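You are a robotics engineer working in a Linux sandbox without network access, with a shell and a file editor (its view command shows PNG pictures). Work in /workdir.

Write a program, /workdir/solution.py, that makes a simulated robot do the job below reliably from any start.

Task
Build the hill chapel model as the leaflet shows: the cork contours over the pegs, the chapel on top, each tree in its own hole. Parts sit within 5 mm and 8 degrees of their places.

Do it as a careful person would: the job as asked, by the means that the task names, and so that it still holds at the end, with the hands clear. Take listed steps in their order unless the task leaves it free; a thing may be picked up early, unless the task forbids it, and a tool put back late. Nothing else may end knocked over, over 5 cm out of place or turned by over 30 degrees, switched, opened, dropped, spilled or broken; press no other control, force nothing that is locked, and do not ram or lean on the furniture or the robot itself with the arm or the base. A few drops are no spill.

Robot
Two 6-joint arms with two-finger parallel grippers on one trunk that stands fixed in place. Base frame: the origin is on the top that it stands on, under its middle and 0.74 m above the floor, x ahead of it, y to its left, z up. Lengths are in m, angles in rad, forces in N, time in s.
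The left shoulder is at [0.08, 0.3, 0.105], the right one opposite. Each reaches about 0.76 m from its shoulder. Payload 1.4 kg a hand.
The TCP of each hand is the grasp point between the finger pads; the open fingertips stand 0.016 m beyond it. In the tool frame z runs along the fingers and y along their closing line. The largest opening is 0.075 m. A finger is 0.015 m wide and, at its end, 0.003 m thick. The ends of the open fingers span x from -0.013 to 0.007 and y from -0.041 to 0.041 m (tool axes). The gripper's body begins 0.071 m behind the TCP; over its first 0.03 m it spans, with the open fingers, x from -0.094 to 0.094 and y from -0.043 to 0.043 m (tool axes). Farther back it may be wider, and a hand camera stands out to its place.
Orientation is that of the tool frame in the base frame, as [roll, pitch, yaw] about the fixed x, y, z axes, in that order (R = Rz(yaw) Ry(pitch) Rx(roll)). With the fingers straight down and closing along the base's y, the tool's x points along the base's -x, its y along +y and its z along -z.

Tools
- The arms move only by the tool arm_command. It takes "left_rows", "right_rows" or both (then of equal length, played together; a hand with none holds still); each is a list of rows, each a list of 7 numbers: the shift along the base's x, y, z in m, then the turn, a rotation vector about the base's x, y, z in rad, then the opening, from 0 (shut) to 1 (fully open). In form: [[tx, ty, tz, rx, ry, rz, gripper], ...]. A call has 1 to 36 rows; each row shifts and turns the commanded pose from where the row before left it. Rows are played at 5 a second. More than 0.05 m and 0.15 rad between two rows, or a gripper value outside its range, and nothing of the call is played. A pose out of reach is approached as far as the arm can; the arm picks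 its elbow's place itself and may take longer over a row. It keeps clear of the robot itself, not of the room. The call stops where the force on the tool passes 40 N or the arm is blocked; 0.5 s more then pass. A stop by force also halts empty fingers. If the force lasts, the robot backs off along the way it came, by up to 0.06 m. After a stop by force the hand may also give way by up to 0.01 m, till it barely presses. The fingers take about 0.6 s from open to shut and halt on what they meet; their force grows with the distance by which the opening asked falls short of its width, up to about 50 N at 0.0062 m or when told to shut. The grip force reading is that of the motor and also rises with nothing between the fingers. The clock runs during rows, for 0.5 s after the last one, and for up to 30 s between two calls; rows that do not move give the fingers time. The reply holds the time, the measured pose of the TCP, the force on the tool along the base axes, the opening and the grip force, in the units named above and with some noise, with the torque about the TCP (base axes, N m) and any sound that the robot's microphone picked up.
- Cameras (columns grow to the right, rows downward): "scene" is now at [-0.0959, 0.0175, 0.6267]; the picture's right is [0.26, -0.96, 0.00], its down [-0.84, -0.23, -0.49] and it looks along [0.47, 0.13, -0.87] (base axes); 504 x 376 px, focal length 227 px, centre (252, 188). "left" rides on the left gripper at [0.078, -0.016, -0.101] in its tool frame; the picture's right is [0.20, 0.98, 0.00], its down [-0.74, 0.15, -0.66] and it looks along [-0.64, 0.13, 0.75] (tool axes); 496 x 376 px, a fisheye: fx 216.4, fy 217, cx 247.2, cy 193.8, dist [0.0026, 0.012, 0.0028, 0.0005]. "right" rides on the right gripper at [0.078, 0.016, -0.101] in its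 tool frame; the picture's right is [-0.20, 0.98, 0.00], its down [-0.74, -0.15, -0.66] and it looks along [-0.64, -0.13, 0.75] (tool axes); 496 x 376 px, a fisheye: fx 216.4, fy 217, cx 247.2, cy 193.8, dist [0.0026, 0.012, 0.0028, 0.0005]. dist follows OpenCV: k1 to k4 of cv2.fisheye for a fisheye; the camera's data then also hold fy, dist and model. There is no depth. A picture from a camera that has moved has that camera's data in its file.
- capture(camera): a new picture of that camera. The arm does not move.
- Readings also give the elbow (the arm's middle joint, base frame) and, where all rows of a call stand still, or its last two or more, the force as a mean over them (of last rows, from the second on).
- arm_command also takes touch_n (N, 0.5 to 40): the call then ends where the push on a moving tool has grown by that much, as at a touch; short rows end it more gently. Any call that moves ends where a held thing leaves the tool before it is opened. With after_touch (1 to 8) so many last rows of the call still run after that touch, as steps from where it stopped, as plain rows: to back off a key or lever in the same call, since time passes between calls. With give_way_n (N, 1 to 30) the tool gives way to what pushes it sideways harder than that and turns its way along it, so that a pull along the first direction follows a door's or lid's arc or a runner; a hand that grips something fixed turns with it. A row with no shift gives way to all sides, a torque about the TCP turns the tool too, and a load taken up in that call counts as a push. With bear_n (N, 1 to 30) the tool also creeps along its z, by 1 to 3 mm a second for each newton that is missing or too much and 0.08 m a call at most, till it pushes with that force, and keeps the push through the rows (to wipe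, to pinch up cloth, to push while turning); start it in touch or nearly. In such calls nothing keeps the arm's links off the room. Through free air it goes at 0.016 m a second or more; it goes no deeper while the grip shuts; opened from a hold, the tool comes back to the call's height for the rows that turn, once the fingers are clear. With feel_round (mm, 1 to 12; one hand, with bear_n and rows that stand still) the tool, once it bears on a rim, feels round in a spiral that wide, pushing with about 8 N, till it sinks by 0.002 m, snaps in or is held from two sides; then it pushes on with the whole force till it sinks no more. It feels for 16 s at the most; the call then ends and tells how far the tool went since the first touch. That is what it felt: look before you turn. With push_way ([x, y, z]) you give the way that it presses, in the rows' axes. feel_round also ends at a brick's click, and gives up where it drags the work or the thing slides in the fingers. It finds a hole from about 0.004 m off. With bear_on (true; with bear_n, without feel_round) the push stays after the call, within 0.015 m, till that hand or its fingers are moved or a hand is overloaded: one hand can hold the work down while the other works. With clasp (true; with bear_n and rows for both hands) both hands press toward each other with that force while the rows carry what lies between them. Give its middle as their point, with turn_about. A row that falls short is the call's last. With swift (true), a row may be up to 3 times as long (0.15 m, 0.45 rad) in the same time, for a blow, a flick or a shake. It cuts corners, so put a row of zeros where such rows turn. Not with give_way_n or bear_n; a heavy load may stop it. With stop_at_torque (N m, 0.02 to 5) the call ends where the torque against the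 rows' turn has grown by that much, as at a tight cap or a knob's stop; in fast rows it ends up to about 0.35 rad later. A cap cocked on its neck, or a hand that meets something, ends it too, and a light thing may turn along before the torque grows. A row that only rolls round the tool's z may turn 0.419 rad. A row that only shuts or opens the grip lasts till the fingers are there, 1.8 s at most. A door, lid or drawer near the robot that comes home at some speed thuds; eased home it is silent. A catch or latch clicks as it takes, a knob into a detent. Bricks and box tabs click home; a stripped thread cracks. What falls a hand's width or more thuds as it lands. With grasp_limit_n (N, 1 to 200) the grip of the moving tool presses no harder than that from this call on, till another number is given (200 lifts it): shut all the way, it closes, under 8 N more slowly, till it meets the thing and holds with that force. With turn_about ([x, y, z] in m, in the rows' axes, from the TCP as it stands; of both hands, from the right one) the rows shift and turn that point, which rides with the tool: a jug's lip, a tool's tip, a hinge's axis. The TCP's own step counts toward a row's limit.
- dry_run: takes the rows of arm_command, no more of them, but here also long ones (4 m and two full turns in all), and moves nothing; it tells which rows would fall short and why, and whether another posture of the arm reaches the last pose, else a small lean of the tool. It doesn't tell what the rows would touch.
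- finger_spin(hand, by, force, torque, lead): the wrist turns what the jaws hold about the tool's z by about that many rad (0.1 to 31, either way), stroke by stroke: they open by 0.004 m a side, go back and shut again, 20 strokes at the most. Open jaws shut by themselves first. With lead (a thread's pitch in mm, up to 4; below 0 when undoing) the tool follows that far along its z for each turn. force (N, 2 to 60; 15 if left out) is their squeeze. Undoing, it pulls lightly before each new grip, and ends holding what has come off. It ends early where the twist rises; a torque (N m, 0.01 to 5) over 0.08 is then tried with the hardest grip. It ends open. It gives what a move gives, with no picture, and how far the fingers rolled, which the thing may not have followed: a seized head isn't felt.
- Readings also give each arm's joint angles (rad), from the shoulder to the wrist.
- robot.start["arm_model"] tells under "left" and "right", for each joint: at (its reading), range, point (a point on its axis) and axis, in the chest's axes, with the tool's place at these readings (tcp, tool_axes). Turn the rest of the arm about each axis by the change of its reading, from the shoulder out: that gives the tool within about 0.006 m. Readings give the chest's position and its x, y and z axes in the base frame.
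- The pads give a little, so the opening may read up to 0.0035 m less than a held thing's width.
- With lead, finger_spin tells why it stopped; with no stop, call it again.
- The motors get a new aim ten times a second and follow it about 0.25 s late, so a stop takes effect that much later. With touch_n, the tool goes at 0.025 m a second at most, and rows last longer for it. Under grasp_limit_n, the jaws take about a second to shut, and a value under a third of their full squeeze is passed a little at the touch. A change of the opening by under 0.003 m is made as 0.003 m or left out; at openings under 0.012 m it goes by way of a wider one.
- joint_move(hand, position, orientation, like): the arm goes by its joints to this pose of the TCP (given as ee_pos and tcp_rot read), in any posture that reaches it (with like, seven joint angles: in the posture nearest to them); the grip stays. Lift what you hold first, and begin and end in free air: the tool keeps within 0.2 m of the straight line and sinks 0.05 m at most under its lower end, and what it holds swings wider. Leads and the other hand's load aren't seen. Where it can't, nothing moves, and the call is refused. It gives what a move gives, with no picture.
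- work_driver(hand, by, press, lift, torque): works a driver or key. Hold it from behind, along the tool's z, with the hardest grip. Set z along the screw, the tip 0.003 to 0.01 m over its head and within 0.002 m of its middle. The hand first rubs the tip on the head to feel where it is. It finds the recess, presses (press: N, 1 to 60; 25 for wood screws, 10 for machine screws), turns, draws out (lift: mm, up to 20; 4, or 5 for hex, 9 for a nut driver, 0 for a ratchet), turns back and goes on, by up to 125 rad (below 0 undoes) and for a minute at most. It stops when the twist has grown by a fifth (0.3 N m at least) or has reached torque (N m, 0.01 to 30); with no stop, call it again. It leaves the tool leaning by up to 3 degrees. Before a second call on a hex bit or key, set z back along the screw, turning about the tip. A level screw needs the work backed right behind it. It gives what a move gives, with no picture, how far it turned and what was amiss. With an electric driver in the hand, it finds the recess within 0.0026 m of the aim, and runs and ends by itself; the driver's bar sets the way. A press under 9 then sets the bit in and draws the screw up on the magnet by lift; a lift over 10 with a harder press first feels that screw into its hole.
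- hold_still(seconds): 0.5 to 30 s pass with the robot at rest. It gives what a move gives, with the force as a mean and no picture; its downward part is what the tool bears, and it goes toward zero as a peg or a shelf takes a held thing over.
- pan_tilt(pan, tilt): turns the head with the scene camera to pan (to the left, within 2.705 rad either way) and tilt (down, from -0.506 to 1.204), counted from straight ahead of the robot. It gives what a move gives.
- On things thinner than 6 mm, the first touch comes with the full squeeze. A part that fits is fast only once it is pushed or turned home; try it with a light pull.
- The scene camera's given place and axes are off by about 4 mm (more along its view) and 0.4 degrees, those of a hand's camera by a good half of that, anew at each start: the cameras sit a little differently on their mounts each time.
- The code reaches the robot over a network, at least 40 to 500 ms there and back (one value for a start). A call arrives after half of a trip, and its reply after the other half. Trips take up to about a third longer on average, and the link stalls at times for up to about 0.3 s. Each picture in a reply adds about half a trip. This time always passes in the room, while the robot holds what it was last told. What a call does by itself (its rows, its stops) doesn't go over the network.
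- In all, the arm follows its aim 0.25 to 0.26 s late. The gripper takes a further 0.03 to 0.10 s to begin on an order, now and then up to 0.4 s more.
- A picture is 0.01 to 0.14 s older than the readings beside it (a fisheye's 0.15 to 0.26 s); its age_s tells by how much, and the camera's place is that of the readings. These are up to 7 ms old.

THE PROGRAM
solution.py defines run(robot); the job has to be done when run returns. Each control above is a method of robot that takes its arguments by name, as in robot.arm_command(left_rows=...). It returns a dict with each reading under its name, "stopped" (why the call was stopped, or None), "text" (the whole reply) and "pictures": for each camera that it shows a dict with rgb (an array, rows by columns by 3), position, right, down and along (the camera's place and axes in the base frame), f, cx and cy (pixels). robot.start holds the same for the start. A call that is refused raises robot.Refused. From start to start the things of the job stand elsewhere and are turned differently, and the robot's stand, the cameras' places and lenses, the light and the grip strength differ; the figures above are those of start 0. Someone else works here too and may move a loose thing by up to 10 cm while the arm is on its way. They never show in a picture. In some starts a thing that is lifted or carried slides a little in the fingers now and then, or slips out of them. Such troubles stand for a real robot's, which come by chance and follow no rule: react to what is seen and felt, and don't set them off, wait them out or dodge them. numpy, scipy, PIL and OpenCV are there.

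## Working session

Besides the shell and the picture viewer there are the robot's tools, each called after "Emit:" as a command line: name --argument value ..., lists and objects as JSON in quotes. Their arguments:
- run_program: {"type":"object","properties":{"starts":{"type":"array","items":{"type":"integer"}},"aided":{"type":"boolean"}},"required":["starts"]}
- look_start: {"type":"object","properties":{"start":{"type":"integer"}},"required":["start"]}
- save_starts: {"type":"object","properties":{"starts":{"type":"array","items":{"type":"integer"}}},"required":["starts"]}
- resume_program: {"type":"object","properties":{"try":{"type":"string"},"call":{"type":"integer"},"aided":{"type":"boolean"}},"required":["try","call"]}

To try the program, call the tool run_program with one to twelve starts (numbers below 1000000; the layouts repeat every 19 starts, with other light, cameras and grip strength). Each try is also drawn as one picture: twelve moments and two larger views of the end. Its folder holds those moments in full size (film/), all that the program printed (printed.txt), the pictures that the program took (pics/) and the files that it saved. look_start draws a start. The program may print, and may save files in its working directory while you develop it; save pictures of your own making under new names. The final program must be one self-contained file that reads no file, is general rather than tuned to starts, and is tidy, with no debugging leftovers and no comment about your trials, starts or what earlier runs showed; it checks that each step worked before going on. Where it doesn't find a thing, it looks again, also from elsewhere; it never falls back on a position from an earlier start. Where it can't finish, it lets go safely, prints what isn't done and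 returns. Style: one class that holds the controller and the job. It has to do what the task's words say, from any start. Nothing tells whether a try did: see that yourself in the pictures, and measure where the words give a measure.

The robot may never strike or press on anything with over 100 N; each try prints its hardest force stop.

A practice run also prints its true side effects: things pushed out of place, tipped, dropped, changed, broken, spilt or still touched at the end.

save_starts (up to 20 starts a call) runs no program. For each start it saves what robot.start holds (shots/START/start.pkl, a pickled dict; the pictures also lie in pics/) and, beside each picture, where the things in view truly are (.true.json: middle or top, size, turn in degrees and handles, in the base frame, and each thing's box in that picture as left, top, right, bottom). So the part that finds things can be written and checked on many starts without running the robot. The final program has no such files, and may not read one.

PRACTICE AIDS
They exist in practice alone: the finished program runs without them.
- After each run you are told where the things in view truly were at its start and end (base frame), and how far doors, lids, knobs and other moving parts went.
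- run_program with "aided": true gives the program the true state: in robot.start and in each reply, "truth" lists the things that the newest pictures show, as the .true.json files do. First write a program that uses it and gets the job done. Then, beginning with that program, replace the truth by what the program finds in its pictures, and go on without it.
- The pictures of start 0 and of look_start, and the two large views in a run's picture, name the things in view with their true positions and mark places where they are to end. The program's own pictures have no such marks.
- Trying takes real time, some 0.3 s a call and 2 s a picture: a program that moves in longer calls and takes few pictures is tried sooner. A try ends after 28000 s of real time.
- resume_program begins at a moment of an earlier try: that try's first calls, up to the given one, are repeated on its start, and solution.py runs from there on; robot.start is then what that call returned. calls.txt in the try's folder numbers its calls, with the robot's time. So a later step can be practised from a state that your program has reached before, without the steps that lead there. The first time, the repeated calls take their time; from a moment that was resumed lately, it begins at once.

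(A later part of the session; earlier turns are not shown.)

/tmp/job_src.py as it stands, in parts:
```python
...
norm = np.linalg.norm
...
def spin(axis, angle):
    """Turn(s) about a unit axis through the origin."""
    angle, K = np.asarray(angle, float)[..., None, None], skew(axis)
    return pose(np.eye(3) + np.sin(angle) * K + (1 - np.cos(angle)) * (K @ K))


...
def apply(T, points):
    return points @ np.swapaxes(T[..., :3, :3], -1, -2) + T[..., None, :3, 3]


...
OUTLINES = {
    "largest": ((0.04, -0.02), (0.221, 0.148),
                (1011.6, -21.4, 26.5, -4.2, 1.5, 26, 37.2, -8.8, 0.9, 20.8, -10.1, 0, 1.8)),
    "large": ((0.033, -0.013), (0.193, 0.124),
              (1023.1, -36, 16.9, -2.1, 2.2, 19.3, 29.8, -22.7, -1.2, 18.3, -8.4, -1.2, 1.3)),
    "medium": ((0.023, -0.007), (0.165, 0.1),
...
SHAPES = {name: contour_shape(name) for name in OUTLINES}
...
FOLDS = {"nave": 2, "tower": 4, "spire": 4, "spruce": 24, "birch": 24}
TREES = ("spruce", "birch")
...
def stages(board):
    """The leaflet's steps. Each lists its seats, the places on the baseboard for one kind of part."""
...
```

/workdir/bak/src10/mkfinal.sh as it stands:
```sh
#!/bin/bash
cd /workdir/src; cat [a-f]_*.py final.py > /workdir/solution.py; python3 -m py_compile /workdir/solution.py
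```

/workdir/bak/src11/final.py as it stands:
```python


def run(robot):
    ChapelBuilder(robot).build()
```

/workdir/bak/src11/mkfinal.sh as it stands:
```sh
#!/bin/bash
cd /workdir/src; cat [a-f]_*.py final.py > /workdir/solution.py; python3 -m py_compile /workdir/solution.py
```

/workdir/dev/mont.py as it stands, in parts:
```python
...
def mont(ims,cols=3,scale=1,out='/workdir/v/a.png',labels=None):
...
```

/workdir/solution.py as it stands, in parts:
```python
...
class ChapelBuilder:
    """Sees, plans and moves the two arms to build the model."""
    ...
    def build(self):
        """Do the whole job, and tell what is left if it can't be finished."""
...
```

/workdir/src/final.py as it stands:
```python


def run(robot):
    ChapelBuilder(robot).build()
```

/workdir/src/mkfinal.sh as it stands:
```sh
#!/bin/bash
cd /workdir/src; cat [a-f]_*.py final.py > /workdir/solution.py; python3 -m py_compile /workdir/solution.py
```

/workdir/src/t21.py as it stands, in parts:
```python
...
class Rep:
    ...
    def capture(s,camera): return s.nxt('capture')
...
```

Emit:
run_program --starts '[161,165,167,168,169,170,171,173,174,175,180,204]' --aided false

```text
start 161: the program ran to its end; ended at 631 s after 356 calls; force stops 0; side effects: none; picture: runs/029_start161/film.png
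truly, at the start (base frame, m): hill model baseboard middle [0.403, 0.28, 0.046], turned 46.0 degrees; largest cork contour middle [0.587, 0.528, 0.005], turned 36.0 degrees; large cork contour middle [0.151, 0.145, 0.005], turned 29.0 degrees; medium cork contour middle [0.272, 0.025, 0.005], turned 40.0 degrees; small cork contour middle [0.703, 0.294, 0.005], turned 48.0 degrees; smallest cork contour middle [0.325, -0.104, 0.005], turned 64.0 degrees; model chapel nave middle [0.501, 0.051, 0.022], turned 15.0 degrees; model chapel tower middle [0.572, 0.265, 0.033], turned 59.0 degrees; model chapel spire middle [0.587, 0.146, 0.025], turned 46.0 degrees; model spruce middle [0.418, 0.086, 0.036], turned 45.0 degrees; model spruce middle [0.484, 0.152, 0.036], turned 45.0 degrees; model spruce middle [0.518, 0.185, 0.036], turned 45.0 degrees; model birch middle [0.451, 0.119, 0.029], turned 45.0 degrees; model birch middle [0.551, 0.219, 0.029], turned 45.0 degrees; hill chapel leaflet middle [0.306, 0.605, 0.133], turned 44.0 degrees
truly, at the end (base frame, m): hill model baseboard middle [0.403, 0.28, 0.046], turned 46.0 degrees; largest cork contour middle [0.408, 0.281, 0.035], turned 47.0 degrees; large cork contour middle [0.397, 0.279, 0.045], turned 46.0 degrees; medium cork contour middle [0.386, 0.277, 0.055], turned 46.0 degrees; small cork contour middle [0.378, 0.275, 0.065], turned 46.0 degrees; smallest cork contour middle [0.373, 0.274, 0.075], turned 46.0 degrees; model chapel nave middle [0.382, 0.284, 0.102], turned 46.0 degrees; model chapel tower middle [0.348, 0.25, 0.113], turned 46.0 degrees; model chapel spire middle [0.348, 0.25, 0.163], turned 46.0 degrees; model spruce middle [0.461, 0.294, 0.072], turned 76.0 degrees; model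 spruce middle [0.477, 0.349, 0.062], turned 79.0 degrees; model spruce middle [0.433, 0.355, 0.072], turned 122.0 degrees; model birch middle [0.395, 0.21, 0.065], turned 31.0 degrees; model birch middle [0.458, 0.242, 0.055], turned 61.0 degrees; hill chapel leaflet middle [0.306, 0.605, 0.133], turned 44.0 degrees
The model is built.

start 165: the program ran to its end; ended at 545 s after 316 calls; force stops 0; side effects: none; picture: runs/029_start165/film.png
truly, at the start (base frame, m): hill model baseboard middle [0.371, 0.242, 0.046], turned 50.0 degrees; largest cork contour middle [0.536, 0.472, 0.005], turned 46.0 degrees; large cork contour middle [0.166, 0.084, 0.005], turned 41.0 degrees; medium cork contour middle [0.248, -0.041, 0.005], turned 44.0 degrees; small cork contour middle [0.721, 0.315, 0.005], turned 36.0 degrees; smallest cork contour middle [0.37, -0.077, 0.005], turned 50.0 degrees; model chapel nave middle [0.478, 0.033, 0.022], turned 24.0 degrees; model chapel tower middle [0.548, 0.125, 0.033], turned 29.0 degrees; model chapel spire middle [0.603, 0.17, 0.025], turned 34.0 degrees; model spruce middle [0.418, 0.086, 0.036], turned 45.0 degrees; model spruce middle [0.484, 0.152, 0.036], turned 45.0 degrees; model spruce middle [0.518, 0.185, 0.036], turned 45.0 degrees; model birch middle [0.451, 0.119, 0.029], turned 45.0 degrees; model birch middle [0.551, 0.219, 0.029], turned 45.0 degrees; hill chapel leaflet middle [0.309, 0.63, 0.133], turned 22.0 degrees
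truly, at the end (base frame, m): hill model baseboard middle [0.371, 0.242, 0.046], turned 50.0 degrees; largest cork contour middle [0.377, 0.243, 0.035], turned 50.0 degrees; large cork contour middle [0.365, 0.24, 0.045], turned 50.0 degrees; medium cork contour middle [0.355, 0.237, 0.055], turned 50.0 degrees; small cork contour middle [0.347, 0.234, 0.065], turned 50.0 degrees; smallest cork contour middle [0.341, 0.233, 0.075], turned 50.0 degrees; model chapel nave middle [0.349, 0.244, 0.102], turned 50.0 degrees; model chapel tower middle [0.319, 0.207, 0.113], turned 50.0 degrees; model chapel spire middle [0.319, 0.207, 0.163], turned 51.0 degrees; model spruce middle [0.428, 0.26, 0.072], turned 81.0 degrees; model spruce middle [0.396, 0.319, 0.072], turned 5.0 degrees; model spruce middle [0.441, 0.313, 0.062], turned 50.0 degrees; model birch middle [0.368, 0.171, 0.065], turned 36.0 degrees; model birch middle [0.43, 0.207, 0.055], turned 65.0 degrees; hill chapel leaflet middle [0.309, 0.63, 0.133], turned 22.0 degrees
The model is built.

start 167: the program ran to its end; ended at 676 s after 349 calls; force stops 0; side effects: none; picture: runs/029_start167/film.png
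truly, at the start (base frame, m): hill model baseboard middle [0.376, 0.252, 0.046], turned 46.0 degrees; largest cork contour middle [0.589, 0.509, 0.005], turned 39.0 degrees; large cork contour middle [0.132, 0.111, 0.005], turned 64.0 degrees; medium cork contour middle [0.267, -0.006, 0.005], turned 46.0 degrees; small cork contour middle [0.688, 0.3, 0.005], turned 75.0 degrees; smallest cork contour middle [0.371, -0.045, 0.005], turned 50.0 degrees; model chapel nave middle [0.476, 0.037, 0.022], turned 26.0 degrees; model chapel tower middle [0.586, 0.114, 0.033], turned 42.0 degrees; model chapel spire middle [0.615, 0.154, 0.025], turned 49.0 degrees; model spruce middle [0.418, 0.086, 0.036], turned 45.0 degrees; model spruce middle [0.484, 0.152, 0.036], turned 45.0 degrees; model spruce middle [0.518, 0.185, 0.036], turned 45.0 degrees; model birch middle [0.451, 0.119, 0.029], turned 45.0 degrees; model birch middle [0.551, 0.219, 0.029], turned 45.0 degrees; hill chapel leaflet middle [0.378, 0.625, 0.133], turned 36.0 degrees
truly, at the end (base frame, m): hill model baseboard middle [0.376, 0.252, 0.046], turned 46.0 degrees; largest cork contour middle [0.381, 0.253, 0.035], turned 46.0 degrees; large cork contour middle [0.369, 0.251, 0.045], turned 46.0 degrees; medium cork contour middle [0.359, 0.249, 0.055], turned 46.0 degrees; small cork contour middle [0.351, 0.247, 0.065], turned 46.0 degrees; smallest cork contour middle [0.345, 0.247, 0.075], turned 46.0 degrees; model chapel nave middle [0.354, 0.256, 0.102], turned 46.0 degrees; model chapel tower middle [0.321, 0.222, 0.113], turned 46.0 degrees; model chapel spire middle [0.32, 0.222, 0.163], turned 46.0 degrees; model spruce middle [0.433, 0.267, 0.072], turned 76.0 degrees; model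 spruce middle [0.45, 0.32, 0.062], turned 121.0 degrees; model spruce middle [0.405, 0.328, 0.072], turned 122.0 degrees; model birch middle [0.368, 0.182, 0.065], turned 30.0 degrees; model birch middle [0.431, 0.213, 0.055], turned 61.0 degrees; hill chapel leaflet middle [0.378, 0.625, 0.133], turned 36.0 degrees
The model is built.

start 168: the program ran to its end; ended at 630 s after 318 calls; force stops 0; side effects: none; picture: runs/029_start168/film.png
truly, at the start (base frame, m): hill model baseboard middle [0.393, 0.239, 0.046], turned 43.0 degrees; largest cork contour middle [0.562, 0.44, 0.005], turned 40.0 degrees; large cork contour middle [0.117, 0.133, 0.005], turned 38.0 degrees; medium cork contour middle [0.244, 0.03, 0.005], turned 58.0 degrees; small cork contour middle [0.657, 0.254, 0.005], turned 51.0 degrees; smallest cork contour middle [0.312, -0.117, 0.005], turned 41.0 degrees; model chapel nave middle [0.459, 0.009, 0.022], turned 68.0 degrees; model chapel tower middle [0.523, 0.101, 0.033], turned 25.0 degrees; model chapel spire middle [0.601, 0.151, 0.025], turned 66.0 degrees; model spruce middle [0.418, 0.086, 0.036], turned 45.0 degrees; model spruce middle [0.484, 0.152, 0.036], turned 45.0 degrees; model spruce middle [0.518, 0.185, 0.036], turned 45.0 degrees; model birch middle [0.451, 0.119, 0.029], turned 45.0 degrees; model birch middle [0.551, 0.219, 0.029], turned 45.0 degrees; hill chapel leaflet middle [0.39, 0.637, 0.133], turned 29.0 degrees
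truly, at the end (base frame, m): hill model baseboard middle [0.393, 0.239, 0.046], turned 43.0 degrees; largest cork contour middle [0.399, 0.239, 0.035], turned 43.0 degrees; large cork contour middle [0.387, 0.239, 0.045], turned 43.0 degrees; medium cork contour middle [0.376, 0.237, 0.055], turned 42.0 degrees; small cork contour middle [0.368, 0.235, 0.065], turned 42.0 degrees; smallest cork contour middle [0.362, 0.235, 0.075], turned 42.0 degrees; model chapel nave middle [0.372, 0.244, 0.102], turned 42.0 degrees; model chapel tower middle [0.336, 0.212, 0.113], turned 42.0 degrees; model chapel spire middle [0.336, 0.212, 0.163], turned 42.0 degrees; model spruce middle [0.452, 0.25, 0.072], turned 72.0 degrees; model spruce middle [0.471, 0.303, 0.062], turned 88.0 degrees; model spruce middle [0.427, 0.312, 0.072], turned 117.0 degrees; model birch middle [0.382, 0.169, 0.065], turned 29.0 degrees; model birch middle [0.447, 0.196, 0.055], turned 59.0 degrees
The model is built.

start 169: the program ran to its end; ended at 678 s after 389 calls; force stops 0; side effects: none; picture: runs/029_start169/film.png
truly, at the start (base frame, m): hill model baseboard middle [0.396, 0.266, 0.046], turned 59.0 degrees; largest cork contour middle [0.564, 0.509, 0.005], turned 31.0 degrees; large cork contour middle [0.129, 0.116, 0.005], turned 14.0 degrees; medium cork contour middle [0.286, -0.004, 0.005], turned 47.0 degrees; small cork contour middle [0.662, 0.263, 0.005], turned 61.0 degrees; smallest cork contour middle [0.369, -0.078, 0.005], turned 44.0 degrees; model chapel nave middle [0.437, 0.02, 0.022], turned 44.0 degrees; model chapel tower middle [0.561, 0.112, 0.033], turned 17.0 degrees; model chapel spire middle [0.615, 0.149, 0.025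], turned 59.0 degrees; model spruce middle [0.418, 0.086, 0.036], turned 45.0 degrees; model spruce middle [0.484, 0.152, 0.036], turned 45.0 degrees; model spruce middle [0.518, 0.185, 0.036], turned 45.0 degrees; model birch middle [0.451, 0.119, 0.029], turned 45.0 degrees; hill chapel leaflet middle [0.283, 0.638, 0.133], turned 32.0 degrees
truly, at the end (base frame, m): hill model baseboard middle [0.396, 0.266, 0.046], turned 59.0 degrees; largest cork contour middle [0.402, 0.268, 0.035], turned 59.0 degrees; large cork contour middle [0.39, 0.264, 0.045], turned 59.0 degrees; medium cork contour middle [0.381, 0.259, 0.055], turned 59.0 degrees; small cork contour middle [0.374, 0.256, 0.065], turned 59.0 degrees; smallest cork contour middle [0.368, 0.254, 0.075], turned 59.0 degrees; model chapel nave middle [0.375, 0.265, 0.102], turned 59.0 degrees; model chapel tower middle [0.35, 0.224, 0.113], turned 59.0 degrees; model chapel spire middle [0.35, 0.224, 0.163], turned 58.0 degrees; model spruce middle [0.45, 0.294, 0.072], turned 90.0 degrees; model spruce middle [0.408, 0.347, 0.072], turned 147.0 degrees; model spruce middle [0.454, 0.349, 0.062], turned 59.0 degrees; model birch middle [0.405, 0.196, 0.065], turned 44.0 degrees; model birch middle [0.46, 0.241, 0.055], turned 74.0 degrees; hill chapel leaflet middle [0.283, 0.638, 0.133], turned 32.0 degrees
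The model is built.

start 170: the program ran to its end; ended at 659 s after 340 calls; force stops 0; side effects: none; picture: runs/029_start170/film.png
truly, at the start (base frame, m): hill model baseboard middle [0.403, 0.266, 0.046], turned 54.0 degrees; largest cork contour middle [0.542, 0.547, 0.005], turned 39.0 degrees; large cork contour middle [0.128, 0.141, 0.005], turned 26.0 degrees; medium cork contour middle [0.266, -0.005, 0.005], turned 44.0 degrees; small cork contour middle [0.667, 0.367, 0.005], turned 73.0 degrees; smallest cork contour middle [0.302, -0.107, 0.005], turned 44.0 degrees; model chapel nave middle [0.47, 0.028, 0.022], turned 30.0 degrees; model chapel tower middle [0.583, 0.245, 0.033], turned 38.0 degrees; model chapel spire middle [0.607, 0.15, 0.025], turned 30.0 degrees; model spruce middle [0.418, 0.086, 0.036], turned 45.0 degrees; model spruce middle [0.484, 0.152, 0.036], turned 45.0 degrees; model spruce middle [0.518, 0.185, 0.036], turned 45.0 degrees; model birch middle [0.451, 0.119, 0.029], turned 45.0 degrees; hill chapel leaflet middle [0.345, 0.643, 0.133], turned 45.0 degrees
truly, at the end (base frame, m): hill model baseboard middle [0.403, 0.266, 0.046], turned 54.0 degrees; largest cork contour middle [0.408, 0.268, 0.035], turned 54.0 degrees; large cork contour middle [0.397, 0.264, 0.045], turned 54.0 degrees; medium cork contour middle [0.387, 0.261, 0.055], turned 54.0 degrees; small cork contour middle [0.379, 0.258, 0.065], turned 54.0 degrees; smallest cork contour middle [0.373, 0.256, 0.075], turned 54.0 degrees; model chapel nave middle [0.381, 0.267, 0.102], turned 54.0 degrees; model chapel tower middle [0.353, 0.229, 0.113], turned 54.0 degrees; model chapel spire middle [0.353, 0.229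, 0.163], turned 54.0 degrees; model spruce middle [0.423, 0.344, 0.072], turned -9.0 degrees; model spruce middle [0.468, 0.344, 0.062], turned 99.0 degrees; model spruce middle [0.459, 0.288, 0.072], turned 9.0 degrees; model birch middle [0.405, 0.196, 0.065], turned 39.0 degrees; model birch middle [0.463, 0.236, 0.055], turned 69.0 degrees
The model is built.

start 171: the program ran to its end; ended at 845 s after 387 calls; force stops 0; side effects: none; picture: runs/029_start171/film.png
truly, at the start (base frame, m): hill model baseboard middle [0.408, 0.264, 0.046], turned 41.0 degrees; largest cork contour middle [0.561, 0.481, 0.005], turned 46.0 degrees; large cork contour middle [0.155, 0.138, 0.005], turned 42.0 degrees; medium cork contour middle [0.255, -0.006, 0.005], turned 34.0 degrees; small cork contour middle [0.644, 0.345, 0.005], turned 53.0 degrees; smallest cork contour middle [0.308, -0.129, 0.005], turned 34.0 degrees; model chapel nave middle [0.481, 0.061, 0.022], turned 44.0 degrees; model chapel tower middle [0.572, 0.124, 0.033], turned 53.0 degrees; model chapel spire middle [0.632, 0.188, 0.025], turned 21.0 degrees; model spruce middle [0.418, 0.086, 0.036], turned 45.0 degrees; model spruce middle [0.484, 0.152, 0.036], turned 45.0 degrees; model spruce middle [0.518, 0.185, 0.036], turned 45.0 degrees; model birch middle [0.451, 0.119, 0.029], turned 45.0 degrees; model birch middle [0.551, 0.219, 0.029], turned 45.0 degrees; hill chapel leaflet middle [0.293, 0.569, 0.133], turned 31.0 degrees
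truly, at the end (base frame, m): hill model baseboard middle [0.408, 0.264, 0.046], turned 41.0 degrees; largest cork contour middle [0.414, 0.265, 0.035], turned 41.0 degrees; large cork contour middle [0.401, 0.264, 0.045], turned 41.0 degrees; medium cork contour middle [0.391, 0.263, 0.055], turned 41.0 degrees; small cork contour middle [0.382, 0.262, 0.065], turned 41.0 degrees; smallest cork contour middle [0.377, 0.261, 0.075], turned 41.0 degrees; model chapel nave middle [0.387, 0.27, 0.102], turned 41.0 degrees; model chapel tower middle [0.351, 0.239, 0.113], turned 41.0 degrees; model chapel spire middle [0.351, 0.239, 0.163], turned 41.0 degrees; model spruce middle [0.444, 0.336, 0.072], turned 146.0 degrees; model spruce middle [0.467, 0.273, 0.072], turned 23.0 degrees; model spruce middle [0.489, 0.326, 0.062], turned 41.0 degrees; model birch middle [0.394, 0.195, 0.065], turned 40.0 degrees; model birch middle [0.461, 0.221, 0.055], turned 56.0 degrees; hill chapel leaflet middle [0.293, 0.569, 0.133], turned 31.0 degrees
The model is built.

start 173: the program ran to its end; ended at 562 s after 334 calls; force stops 0; side effects: none; picture: runs/029_start173/film.png
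truly, at the start (base frame, m): hill model baseboard middle [0.376, 0.259, 0.046], turned 55.0 degrees; largest cork contour middle [0.578, 0.471, 0.005], turned 54.0 degrees; large cork contour middle [0.119, 0.108, 0.005], turned 44.0 degrees; medium cork contour middle [0.252, 0.035, 0.005], turned 35.0 degrees; small cork contour middle [0.686, 0.317, 0.005], turned 76.0 degrees; smallest cork contour middle [0.391, -0.031, 0.005], turned 57.0 degrees; model chapel nave middle [0.505, 0.045, 0.022], turned 43.0 degrees; model chapel tower middle [0.552, 0.128, 0.033], turned 37.0 degrees; model chapel spire middle [0.63, 0.186, 0.025], turned 67.0 degrees; model spruce middle [0.418, 0.086, 0.036], turned 45.0 degrees; model spruce middle [0.484, 0.152, 0.036], turned 45.0 degrees; model spruce middle [0.518, 0.185, 0.036], turned 45.0 degrees; model birch middle [0.451, 0.119, 0.029], turned 45.0 degrees; model birch middle [0.551, 0.219, 0.029], turned 45.0 degrees; hill chapel leaflet middle [0.274, 0.599, 0.133], turned 22.0 degrees
truly, at the end (base frame, m): hill model baseboard middle [0.376, 0.259, 0.046], turned 55.0 degrees; largest cork contour middle [0.381, 0.26, 0.035], turned 55.0 degrees; large cork contour middle [0.37, 0.257, 0.045], turned 55.0 degrees; medium cork contour middle [0.36, 0.252, 0.055], turned 55.0 degrees; small cork contour middle [0.352, 0.249, 0.065], turned 55.0 degrees; smallest cork contour middle [0.347, 0.247, 0.075], turned 55.0 degrees; model chapel nave middle [0.354, 0.259, 0.102], turned 55.0 degrees; model chapel tower middle [0.327, 0.219, 0.113], turned 55.0 degrees; model chapel spire middle [0.327, 0.219, 0.163], turned 55.0 degrees; model spruce middle [0.431, 0.282, 0.072], turned 86.0 degrees; model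 spruce middle [0.439, 0.338, 0.062], turned 100.0 degrees; model spruce middle [0.393, 0.337, 0.072], turned 131.0 degrees; model birch middle [0.379, 0.188, 0.065], turned 41.0 degrees; model birch middle [0.436, 0.23, 0.055], turned 70.0 degrees; hill chapel leaflet middle [0.274, 0.599, 0.133], turned 22.0 degrees
The model is built.

start 174: the program ran to its end; ended at 612 s after 360 calls; force stops 0; side effects: none; picture: runs/029_start174/film.png
truly, at the start (base frame, m): hill model baseboard middle [0.413, 0.263, 0.046], turned 51.0 degrees; largest cork contour middle [0.613, 0.492, 0.005], turned 40.0 degrees; large cork contour middle [0.147, 0.134, 0.005], turned 77.0 degrees; medium cork contour middle [0.234, -0.048, 0.005], turned 48.0 degrees; small cork contour middle [0.666, 0.265, 0.005], turned 35.0 degrees; smallest cork contour middle [0.33, -0.121, 0.005], turned 45.0 degrees; model chapel nave middle [0.449, 0.021, 0.022], turned 36.0 degrees; model chapel tower middle [0.503, 0.065, 0.033], turned 37.0 degrees; model chapel spire middle [0.587, 0.143, 0.025], turned 55.0 degrees; model spruce middle [0.418, 0.086, 0.036], turned 45.0 degrees; model spruce middle [0.484, 0.152, 0.036], turned 45.0 degrees; model spruce middle [0.518, 0.185, 0.036], turned 45.0 degrees; model birch middle [0.451, 0.119, 0.029], turned 45.0 degrees; model birch middle [0.551, 0.219, 0.029], turned 45.0 degrees; hill chapel leaflet middle [0.384, 0.622, 0.133], turned 34.0 degrees
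truly, at the end (base frame, m): hill model baseboard middle [0.413, 0.263, 0.046], turned 51.0 degrees; largest cork contour middle [0.419, 0.264, 0.035], turned 51.0 degrees; large cork contour middle [0.407, 0.262, 0.045], turned 51.0 degrees; medium cork contour middle [0.397, 0.258, 0.055], turned 51.0 degrees; small cork contour middle [0.389, 0.256, 0.065], turned 51.0 degrees; smallest cork contour middle [0.383, 0.254, 0.075], turned 51.0 degrees; model chapel nave middle [0.391, 0.265, 0.102], turned 51.0 degrees; model chapel tower middle [0.361, 0.228, 0.113], turned 51.0 degrees; model chapel spire middle [0.362, 0.228, 0.163], turned 51.0 degrees; model spruce middle [0.435, 0.339, 0.072], turned 82.0 degrees; model spruce middle [0.482, 0.338, 0.062], turned 64.0 degrees; model spruce middle [0.47, 0.283, 0.072], turned 21.0 degrees; model birch middle [0.412, 0.193, 0.065], turned 36.0 degrees; model birch middle [0.473, 0.229, 0.055], turned 66.0 degrees; hill chapel leaflet middle [0.384, 0.622, 0.133], turned 34.0 degrees
The model is built.

start 175: the program ran to its end; ended at 879 s after 440 calls; force stops 0; side effects: none; picture: runs/029_start175/film.png
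truly, at the start (base frame, m): hill model baseboard middle [0.395, 0.273, 0.046], turned 57.0 degrees; largest cork contour middle [0.576, 0.527, 0.005], turned 31.0 degrees; large cork contour middle [0.182, 0.118, 0.005], turned 40.0 degrees; medium cork contour middle [0.257, -0.02, 0.005], turned 39.0 degrees; small cork contour middle [0.72, 0.343, 0.005], turned 52.0 degrees; smallest cork contour middle [0.339, -0.113, 0.005], turned 43.0 degrees; model chapel nave middle [0.469, 0.041, 0.022], turned 20.0 degrees; model chapel tower middle [0.554, 0.135, 0.033], turned 42.0 degrees; model chapel spire middle [0.65, 0.173, 0.025], turned 45.0 degrees; model spruce middle [0.418, 0.086, 0.036], turned 45.0 degrees; model spruce middle [0.484, 0.152, 0.036], turned 45.0 degrees; model spruce middle [0.518, 0.185, 0.036], turned 45.0 degrees; model birch middle [0.451, 0.119, 0.029], turned 45.0 degrees; model birch middle [0.551, 0.219, 0.029], turned 45.0 degrees; hill chapel leaflet middle [0.351, 0.636, 0.133], turned 39.0 degrees
truly, at the end (base frame, m): hill model baseboard middle [0.395, 0.273, 0.046], turned 57.0 degrees; largest cork contour middle [0.4, 0.275, 0.035], turned 57.0 degrees; large cork contour middle [0.389, 0.271, 0.045], turned 57.0 degrees; medium cork contour middle [0.379, 0.266, 0.055], turned 57.0 degrees; small cork contour middle [0.371, 0.263, 0.065], turned 56.0 degrees; smallest cork contour middle [0.366, 0.261, 0.075], turned 56.0 degrees; model chapel nave middle [0.373, 0.272, 0.102], turned 57.0 degrees; model chapel tower middle [0.347, 0.232, 0.113], turned 57.0 degrees; model chapel spire middle [0.347, 0.233, 0.163], turned 56.0 degrees; model spruce middle [0.45, 0.297, 0.072], turned 87.0 degrees; model spruce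 middle [0.411, 0.352, 0.072], turned 71.0 degrees; model spruce middle [0.455, 0.355, 0.062], turned 58.0 degrees; model birch middle [0.401, 0.203, 0.065], turned 42.0 degrees; model birch middle [0.458, 0.246, 0.055], turned 72.0 degrees; hill chapel leaflet middle [0.351, 0.636, 0.133], turned 39.0 degrees
The model is built.

start 180: the program ran to its end; ended at 628 s after 339 calls; force stops 0; side effects: none; picture: runs/029_start180/film.png
truly, at the start (base frame, m): hill model baseboard middle [0.403, 0.28, 0.046], turned 46.0 degrees; largest cork contour middle [0.587, 0.528, 0.005], turned 36.0 degrees; large cork contour middle [0.151, 0.145, 0.005], turned 29.0 degrees; medium cork contour middle [0.272, 0.025, 0.005], turned 40.0 degrees; small cork contour middle [0.703, 0.294, 0.005], turned 48.0 degrees; smallest cork contour middle [0.325, -0.104, 0.005], turned 64.0 degrees; model chapel nave middle [0.501, 0.051, 0.022], turned 15.0 degrees; model chapel tower middle [0.572, 0.265, 0.033], turned 59.0 degrees; model chapel spire middle [0.587, 0.146, 0.025], turned 46.0 degrees; model spruce middle [0.418, 0.086, 0.036], turned 45.0 degrees; model spruce middle [0.484, 0.152, 0.036], turned 45.0 degrees; model spruce middle [0.518, 0.185, 0.036], turned 45.0 degrees; model birch middle [0.451, 0.119, 0.029], turned 45.0 degrees; model birch middle [0.551, 0.219, 0.029], turned 45.0 degrees; hill chapel leaflet middle [0.306, 0.605, 0.133], turned 44.0 degrees
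truly, at the end (base frame, m): hill model baseboard middle [0.403, 0.28, 0.046], turned 46.0 degrees; largest cork contour middle [0.408, 0.281, 0.035], turned 46.0 degrees; large cork contour middle [0.397, 0.279, 0.045], turned 46.0 degrees; medium cork contour middle [0.386, 0.276, 0.055], turned 46.0 degrees; small cork contour middle [0.378, 0.275, 0.065], turned 46.0 degrees; smallest cork contour middle [0.373, 0.274, 0.075], turned 46.0 degrees; model chapel nave middle [0.382, 0.283, 0.102], turned 46.0 degrees; model chapel tower middle [0.348, 0.249, 0.113], turned 46.0 degrees; model chapel spire middle [0.348, 0.249, 0.163], turned 46.0 degrees; model spruce middle [0.461, 0.294, 0.072], turned 76.0 degrees; model spruce middle [0.478, 0.349, 0.062], turned 91.0 degrees; model spruce middle [0.433, 0.355, 0.072], turned 121.0 degrees; model birch middle [0.396, 0.21, 0.065], turned 30.0 degrees; model birch middle [0.459, 0.241, 0.055], turned 61.0 degrees; hill chapel leaflet middle [0.306, 0.605, 0.133], turned 44.0 degrees
The model is built.

start 204: the program ran to its end; ended at 852 s after 463 calls; force stops 0; side effects: none; picture: runs/029_start204/film.png
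truly, at the start (base frame, m): hill model baseboard middle [0.461, -0.104, 0.046], turned 0.0 degrees; largest cork contour middle [0.773, -0.087, 0.005], turned 1.0 degrees; large cork contour middle [0.187, 0.006, 0.005], turned 37.0 degrees; medium cork contour middle [0.194, -0.188, 0.005], turned 0.0 degrees; small cork contour middle [0.72, -0.303, 0.005], turned 8.0 degrees; smallest cork contour middle [0.183, -0.296, 0.005], turned 12.0 degrees; model chapel nave middle [0.368, -0.303, 0.022], turned -7.0 degrees; model chapel tower middle [0.585, -0.303, 0.033], turned 4.0 degrees; model chapel spire middle [0.624, -0.178, 0.025], turned 8.0 degrees; model spruce middle [0.356, -0.235, 0.036], turned 0.0 degrees; model spruce middle [0.45, -0.235, 0.036], turned 0.0 degrees; model spruce middle [0.497, -0.235, 0.036], turned 0.0 degrees; model birch middle [0.403, -0.235, 0.029], turned 0.0 degrees; model birch middle [0.544, -0.235, 0.029], turned 0.0 degrees; hill chapel leaflet middle [0.724, 0.195, 0.133], turned -11.0 degrees
truly, at the end (base frame, m): hill model baseboard middle [0.461, -0.104, 0.046], turned 0.0 degrees; largest cork contour middle [0.465, -0.107, 0.035], turned 0.0 degrees; large cork contour middle [0.456, -0.1, 0.045], turned 0.0 degrees; medium cork contour middle [0.447, -0.094, 0.055], turned 0.0 degrees; small cork contour middle [0.44, -0.089, 0.065], turned 0.0 degrees; smallest cork contour middle [0.436, -0.086, 0.075], turned 0.0 degrees; model chapel nave middle [0.449, -0.086, 0.102], turned 0.0 degrees; model chapel tower middle [0.401, -0.085, 0.113], turned 0.0 degrees; model chapel spire middle [0.401, -0.085, 0.163], turned 0.0 degrees; model spruce middle [0.511, -0.135, 0.072], turned 14.0 degrees; model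 spruce middle [0.561, -0.111, 0.062], turned 15.0 degrees; model spruce middle [0.536, -0.073, 0.072], turned 46.0 degrees; model birch middle [0.471, -0.171, 0.055], turned 16.0 degrees; model birch middle [0.405, -0.146, 0.065], turned 76.0 degrees
The model is built.
```

```bash
cd /workdir/src; export OMP_NUM_THREADS=1; cat > t81.py <<'E'
# seat errors; stdin: start, then x y z yaw (mm, deg) of board, 5 contours, nave, tower, spire, then x y z of 3 spruces, 2 birches
from tools import *
K=['baseboard',*OUTLINES,'nave','tower','spire']
for line in sys.stdin:
    v=[float(x) for x in line.split()]
    if not v: continue
    assert len(v)==52,(v[0],len(v))
    th=[(k,np.array(v[1+4*i:4+4*i])/1e3,v[4+4*i]) for i,k in enumerate(K)]+[(k,np.array(v[37+3*i:40+3*i])/1e3,0) for i,k in enumerate(['spruce']*3+['birch']*2)]
    B=th[0];T=spin(Z,np.radians(B[2]));T[:3,3]=np.r_[B[1][:2],0]-T[:3,:3]@(SHAPES['baseboard'].middle*(1,1,0))
    worst=[0,0]
    for st in stages(None):
        for s in st:
            g=apply(T@s.T,SHAPES[s.kind].middle[None])[0]
            t=min((t for t in th if t[0]==s.kind),key=lambda t:norm(t[1]-g));f=360/FOLDS.get(s.kind,1)
            worst=np.maximum(worst,[norm(t[1]-g)*1e3,0 if s.kind in TREES else abs((t[2]-B[2]+f/2)%f-f/2)])
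    print(int(v[0]),'worst %.1f mm %.0f deg'%tuple(worst))
E
python3 t81.py <<'E'
161 403 280 46 46 408 281 35 47 397 279 45 46 386 277 55 46 378 275 65 46 373 274 75 46 382 284 102 46 348 250 113 46 348 250 163 46 461 294 72 477 349 62 433 355 72 395 210 65 458 242 55
165 371 242 46 50 377 243 35 50 365 240 45 50 355 237 55 50 347 234 65 50 341 233 75 50 349 244 102 50 319 207 113 50 319 207 163 51 428 260 72 396 319 72 441 313 62 368 171 65 430 207 55
167 376 252 46 46 381 253 35 46 369 251 45 46 359 249 55 46 351 247 65 46 345 247 75 46 354 256 102 46 321 222 113 46 320 222 163 46 433 267 72 450 320 62 405 328 72 368 182 65 431 213 55
168 393 239 46 43 399 239 35 43 387 239 45 43 376 237 55 42 368 235 65 42 362 235 75 42 372 244 102 42 336 212 113 42 336 212 163 42 452 250 72 471 303 62 427 312 72 382 169 65 447 196 55
169 396 266 46 59 402 268 35 59 390 264 45 59 381 259 55 59 374 256 65 59 368 254 75 59 375 265 102 59 350 224 113 59 350 224 163 58 450 294 72 408 347 72 454 349 62 405 196 65 460 241 55
170 403 266 46 54 408 268 35 54 397 264 45 54 387 261 55 54 379 258 65 54 373 256 75 54 381 267 102 54 353 229 113 54 353 229 163 54 423 344 72 468 344 62 459 288 72 405 196 65 463 236 55
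171 408 264 46 41 414 265 35 41 401 264 45 41 391 263 55 41 382 262 65 41 377 261 75 41 387 270 102 41 351 239 113 41 351 239 163 41 444 336 72 467 273 72 489 326 62 394 195 65 461 221 55
173 376 259 46 55 381 260 35 55 370 257 45 55 360 252 55 55 352 249 65 55 347 247 75 55 354 259 102 55 327 219 113 55 327 219 163 55 431 282 72 439 338 62 393 337 72 379 188 65 436 230 55
174 413 263 46 51 419 264 35 51 407 262 45 51 397 258 55 51 389 256 65 51 383 254 75 51 391 265 102 51 361 228 113 51 362 228 163 51 435 339 72 482 338 62 470 283 72 412 193 65 473 229 55
175 395 273 46 57 400 275 35 57 389 271 45 57 379 266 55 57 371 263 65 56 366 261 75 56 373 272 102 57 347 232 113 57 347 233 163 56 450 297 72 411 352 72 455 355 62 401 203 65 458 246 55
180 403 280 46 46 408 281 35 46 397 279 45 46 386 276 55 46 378 275 65 46 373 274 75 46 382 283 102 46 348 249 113 46 348 249 163 46 461 294 72 478 349 62 433 355 72 396 210 65 459 241 55
204 461 -104 46 0 465 -107 35 0 456 -100 45 0 447 -94 55 0 440 -89 65 0 436 -86 75 0 449 -86 102 0 401 -85 113 0 401 -85 163 0 511 -135 72 561 -111 62 536 -73 72 471 -171 55 405 -146 65
E
for d in /workdir/runs/029*; do echo $(basename $d) $(ls $d/pics | grep scene.png | tr '\n' ' '); done; head -16 /workdir/runs/028_start161/calls.txt; cat /workdir/dev/mont.py
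```

```text
161 worst 1.5 mm 1 deg
165 worst 2.3 mm 1 deg
167 worst 1.4 mm 0 deg
168 worst 1.0 mm 1 deg
169 worst 1.5 mm 1 deg
170 worst 1.3 mm 0 deg
171 worst 1.1 mm 0 deg
173 worst 1.7 mm 0 deg
174 worst 1.7 mm 0 deg
175 worst 1.2 mm 1 deg
180 worst 1.0 mm 0 deg
204 worst 1.3 mm 0 deg
029_start161 000_scene.png 004_scene.png 126_scene.png
029_start165 000_scene.png 004_scene.png 112_scene.png
029_start167 000_scene.png 004_scene.png
029_start168 000_scene.png 004_scene.png
029_start169 000_scene.png 004_scene.png 049_scene.png 282_scene.png
029_start170 000_scene.png 004_scene.png 024_scene.png 026_scene.png
029_start171 000_scene.png 004_scene.png 106_scene.png 121_scene.png
029_start173 000_scene.png 004_scene.png
029_start174 000_scene.png 004_scene.png 124_scene.png
029_start175 000_scene.png 004_scene.png
029_start180 000_scene.png 004_scene.png 111_scene.png
029_start204 000_scene.png 004_scene.png 045_scene.png 079_scene.png 092_scene.png
1 3.2 s arm_command
2 6.3 s arm_command
3 6.4 s capture
4 16.9 s arm_command
5 17.1 s capture
6 20.5 s arm_command
7 20.6 s capture
8 25.3 s arm_command
9 25.4 s capture
10 41.1 s arm_command
11 41.2 s capture
12 43.6 s arm_command
13 43.8 s capture
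14 45.4 s arm_command
15 47.0 s arm_command
16 48.4 s arm_command
import sys,cv2,numpy as np
def mont(ims,cols=3,scale=1,out='/workdir/v/a.png',labels=None):
    ims=[cv2.resize(i,None,fx=scale,fy=scale,interpolation=cv2.INTER_CUBIC) if scale!=1 else i.copy() for i in ims]
    H=max(i.shape[0] for i in ims);W=max(i.shape[1] for i in ims)
    ims=[cv2.copyMakeBorder(i,0,H-i.shape[0],0,W-i.shape[1],cv2.BORDER_CONSTANT) for i in ims]
    if labels:
        for i,l in zip(ims,labels): cv2.putText(i,str(l),(3,14),0,.5,(0,255,255),1)
    while len(ims)%cols: ims.append(np.zeros_like(ims[0]))
    cv2.imwrite(out,np.vstack([np.hstack(ims[i:i+cols]) for i in range(0,len(ims),cols)]))
```

View /workdir/runs/029_start175/film.png

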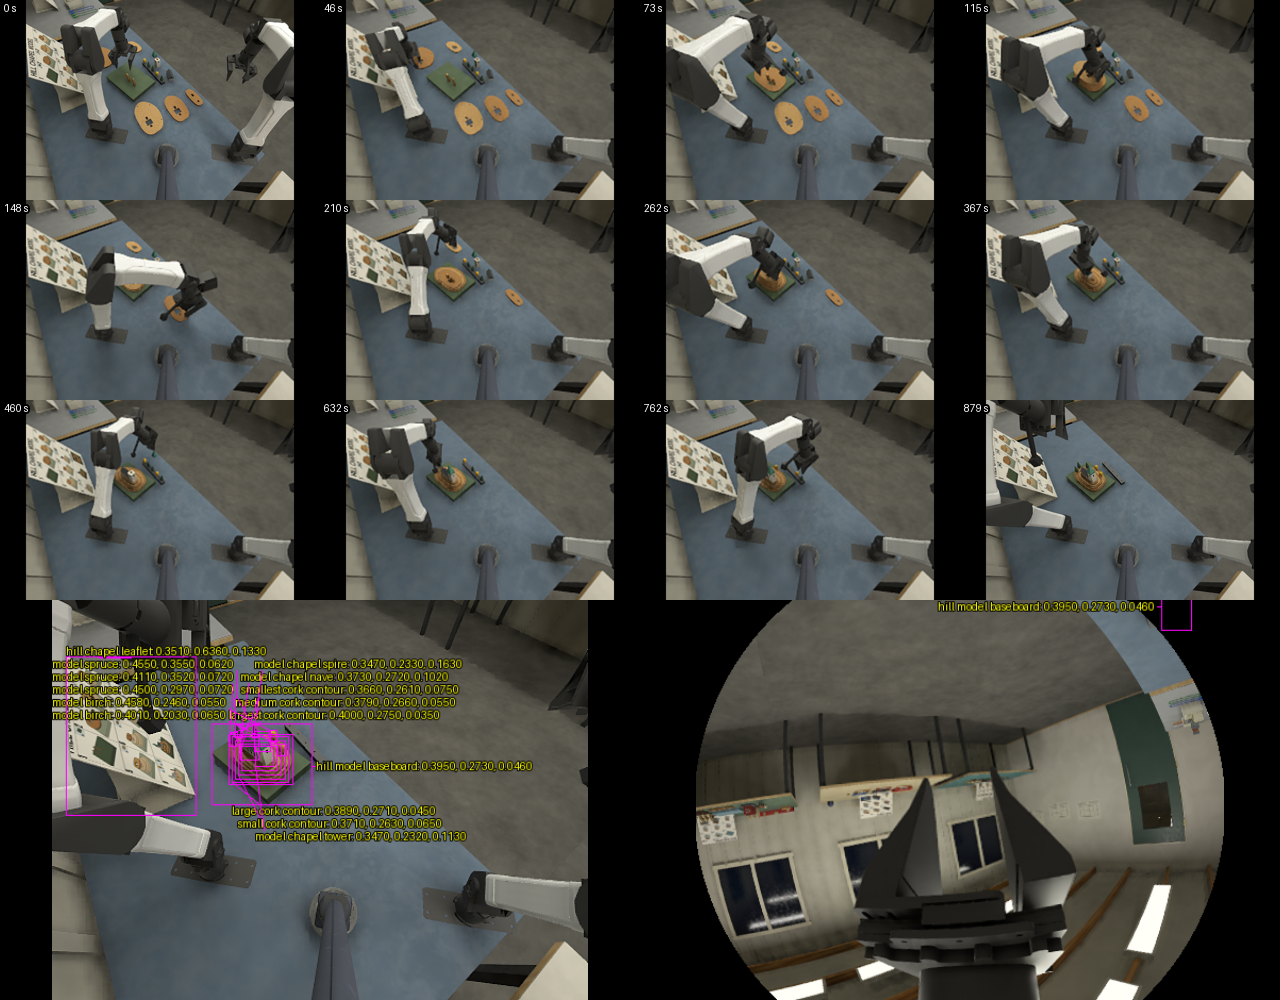

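```bash
cd /workdir/src; cat > t82.py <<'E'
# hand pictures before each search, and the scene picture of the search
import sys,glob,os,cv2,numpy as np
sys.path.insert(0,'/workdir/dev')
from mont import mont
ims=[];labels=[]
for d in sorted(glob.glob('/workdir/runs/'+sys.argv[1])):
    F=sorted(glob.glob(d+'/pics/*.png'),key=lambda f:int(os.path.basename(f).split('_')[0]))
    for i,f in enumerate(F):
        n=int(os.path.basename(f).split('_')[0])
        if 'scene' in f and n>4:
            for g in F[i-2:i]+F[i+1:i+2]:
                ims.append(np.uint8(255*(cv2.imread(g)/255.)**.75)[:376,:496]);labels.append(d[-3:]+' '+os.path.basename(g)[:-4])
ims=[cv2.resize(i,None,fx=.5,fy=.5,interpolation=cv2.INTER_AREA) for i in ims]
mont(ims,6,1,sys.argv[2],labels)
E
python3 t82.py '029*' /workdir/v/c53.png
```

```text
(no output)
```

View /workdir/v/c53.png

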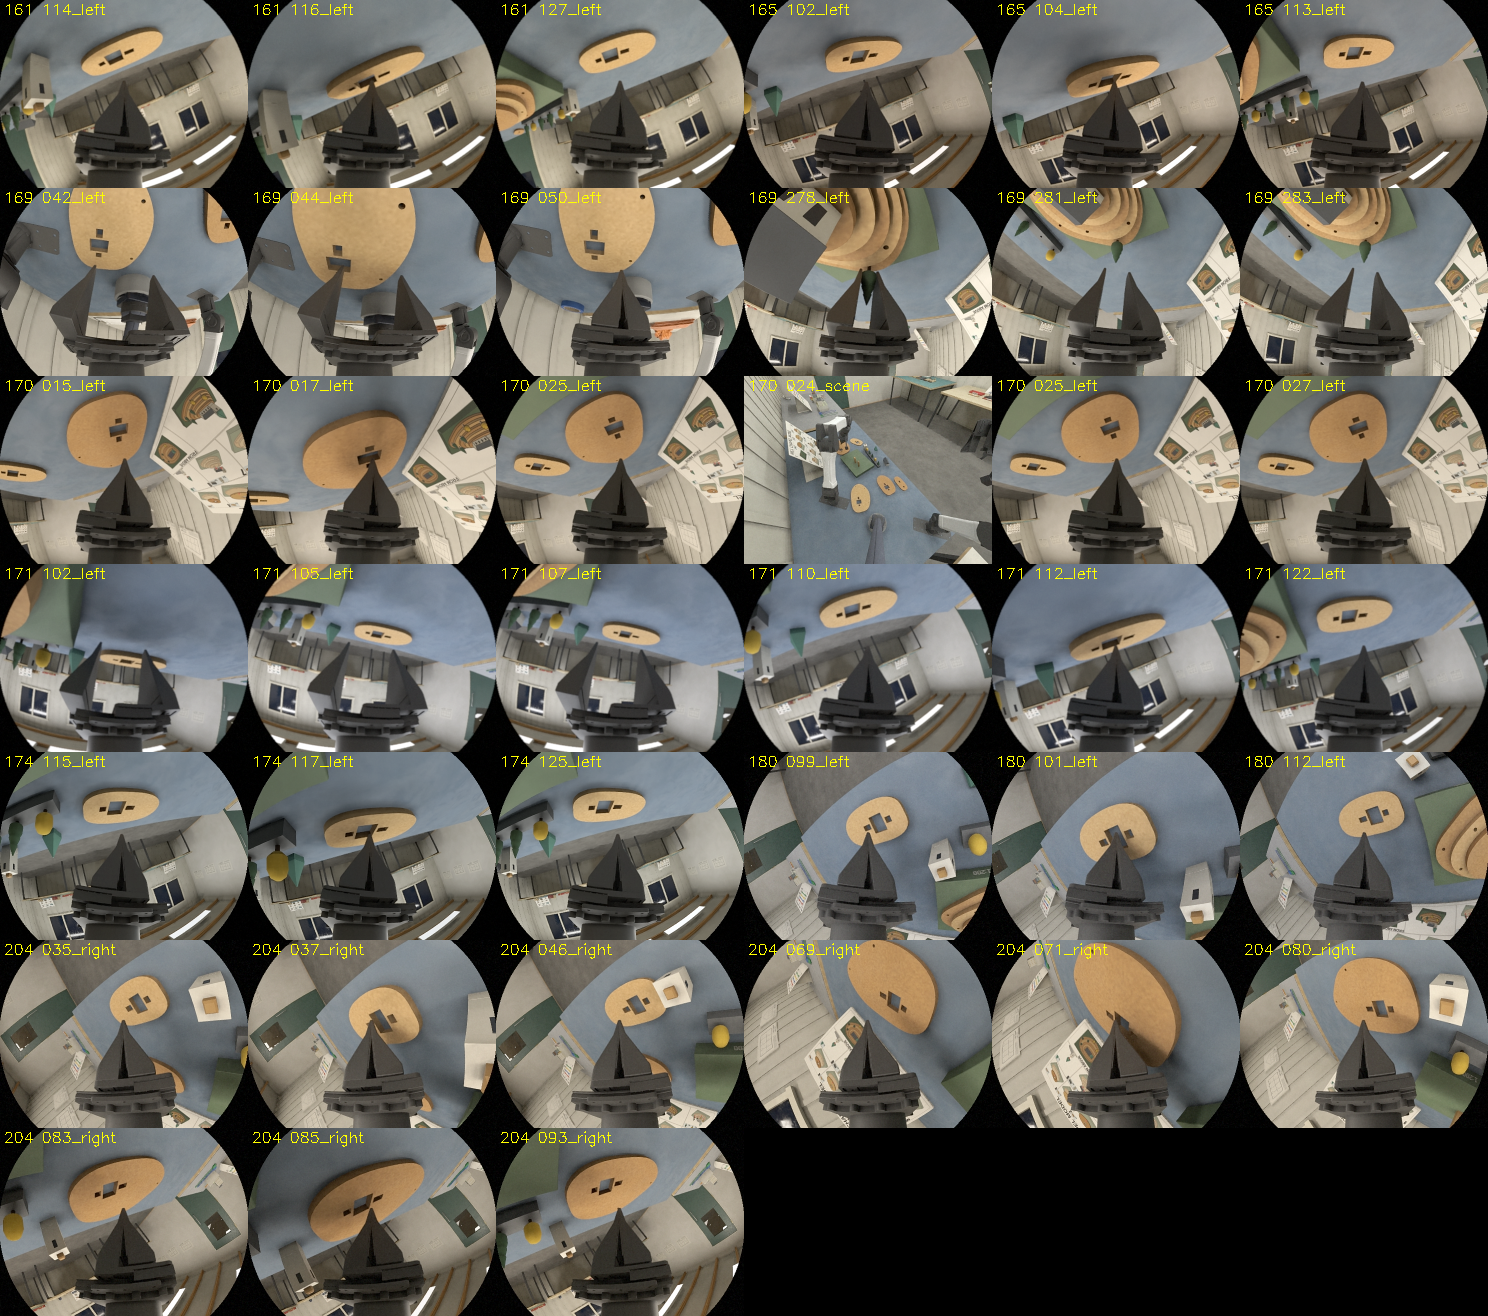

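```bash
cd /workdir/src; cp /workdir/solution.py /workdir/bak/solution_029.py; cat [a-f]_*.py > /workdir/solution.py; cat >> /workdir/solution.py <<'E'


def run(robot):
    start = dict(robot.hold_still(seconds=0.5))
    start["pictures"] = {name: robot.capture(camera=name)["pictures"][name] for name in ("scene", "left", "right")}
    ChapelBuilder(Record(start=start, capture=robot.capture, arm_command=robot.arm_command)).build()
E
python3 -m py_compile /workdir/solution.py
```

```text
(no output)
```

Emit:
resume_program --try "028_start161" --call 9

```text
start 161: the program ran to its end; ended at 738 s after 414 calls; force stops 0; side effects: none; picture: runs/030_start161/film.png
truly, at the start (base frame, m): hill model baseboard middle [0.403, 0.28, 0.046], turned 46.0 degrees; largest cork contour middle [0.587, 0.528, 0.005], turned 36.0 degrees; large cork contour middle [0.151, 0.145, 0.005], turned 29.0 degrees; medium cork contour middle [0.272, 0.025, 0.005], turned 40.0 degrees; small cork contour middle [0.703, 0.294, 0.005], turned 48.0 degrees; smallest cork contour middle [0.325, -0.104, 0.005], turned 64.0 degrees; model chapel nave middle [0.501, 0.051, 0.022], turned 15.0 degrees; model chapel tower middle [0.572, 0.265, 0.033], turned 59.0 degrees; model chapel spire middle [0.587, 0.146, 0.025], turned 46.0 degrees; model spruce middle [0.418, 0.086, 0.036], turned 45.0 degrees; model spruce middle [0.484, 0.152, 0.036], turned 45.0 degrees; model spruce middle [0.518, 0.185, 0.036], turned 45.0 degrees; model birch middle [0.451, 0.119, 0.029], turned 45.0 degrees; model birch middle [0.551, 0.219, 0.029], turned 45.0 degrees; hill chapel leaflet middle [0.306, 0.605, 0.133], turned 44.0 degrees
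truly, at the end (base frame, m): hill model baseboard middle [0.321, 0.334, 0.046], turned 46.0 degrees; largest cork contour middle [0.326, 0.335, 0.035], turned 46.0 degrees; large cork contour middle [0.315, 0.333, 0.045], turned 46.0 degrees; medium cork contour middle [0.304, 0.331, 0.055], turned 46.0 degrees; small cork contour middle [0.296, 0.329, 0.065], turned 46.0 degrees; smallest cork contour middle [0.291, 0.328, 0.075], turned 46.0 degrees; model chapel nave middle [0.299, 0.338, 0.102], turned 46.0 degrees; model chapel tower middle [0.266, 0.303, 0.113], turned 46.0 degrees; model chapel spire middle [0.266, 0.303, 0.163], turned 46.0 degrees; model spruce middle [0.379, 0.349, 0.072], turned 77.0 degrees; model spruce middle [0.351, 0.41, 0.072], turned 151.0 degrees; model spruce middle [0.396, 0.403, 0.062], turned 92.0 degrees; model birch middle [0.314, 0.264, 0.065], turned 31.0 degrees; model birch middle [0.377, 0.296, 0.055], turned 62.0 degrees
The model is built.
```

```bash
cd /workdir/src; ./mkfinal.sh; cmp /workdir/solution.py /workdir/bak/solution_029.py && cmp /workdir/solution.py /workdir/runs/029_start165/solution.py && echo same
```

```text
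same
```

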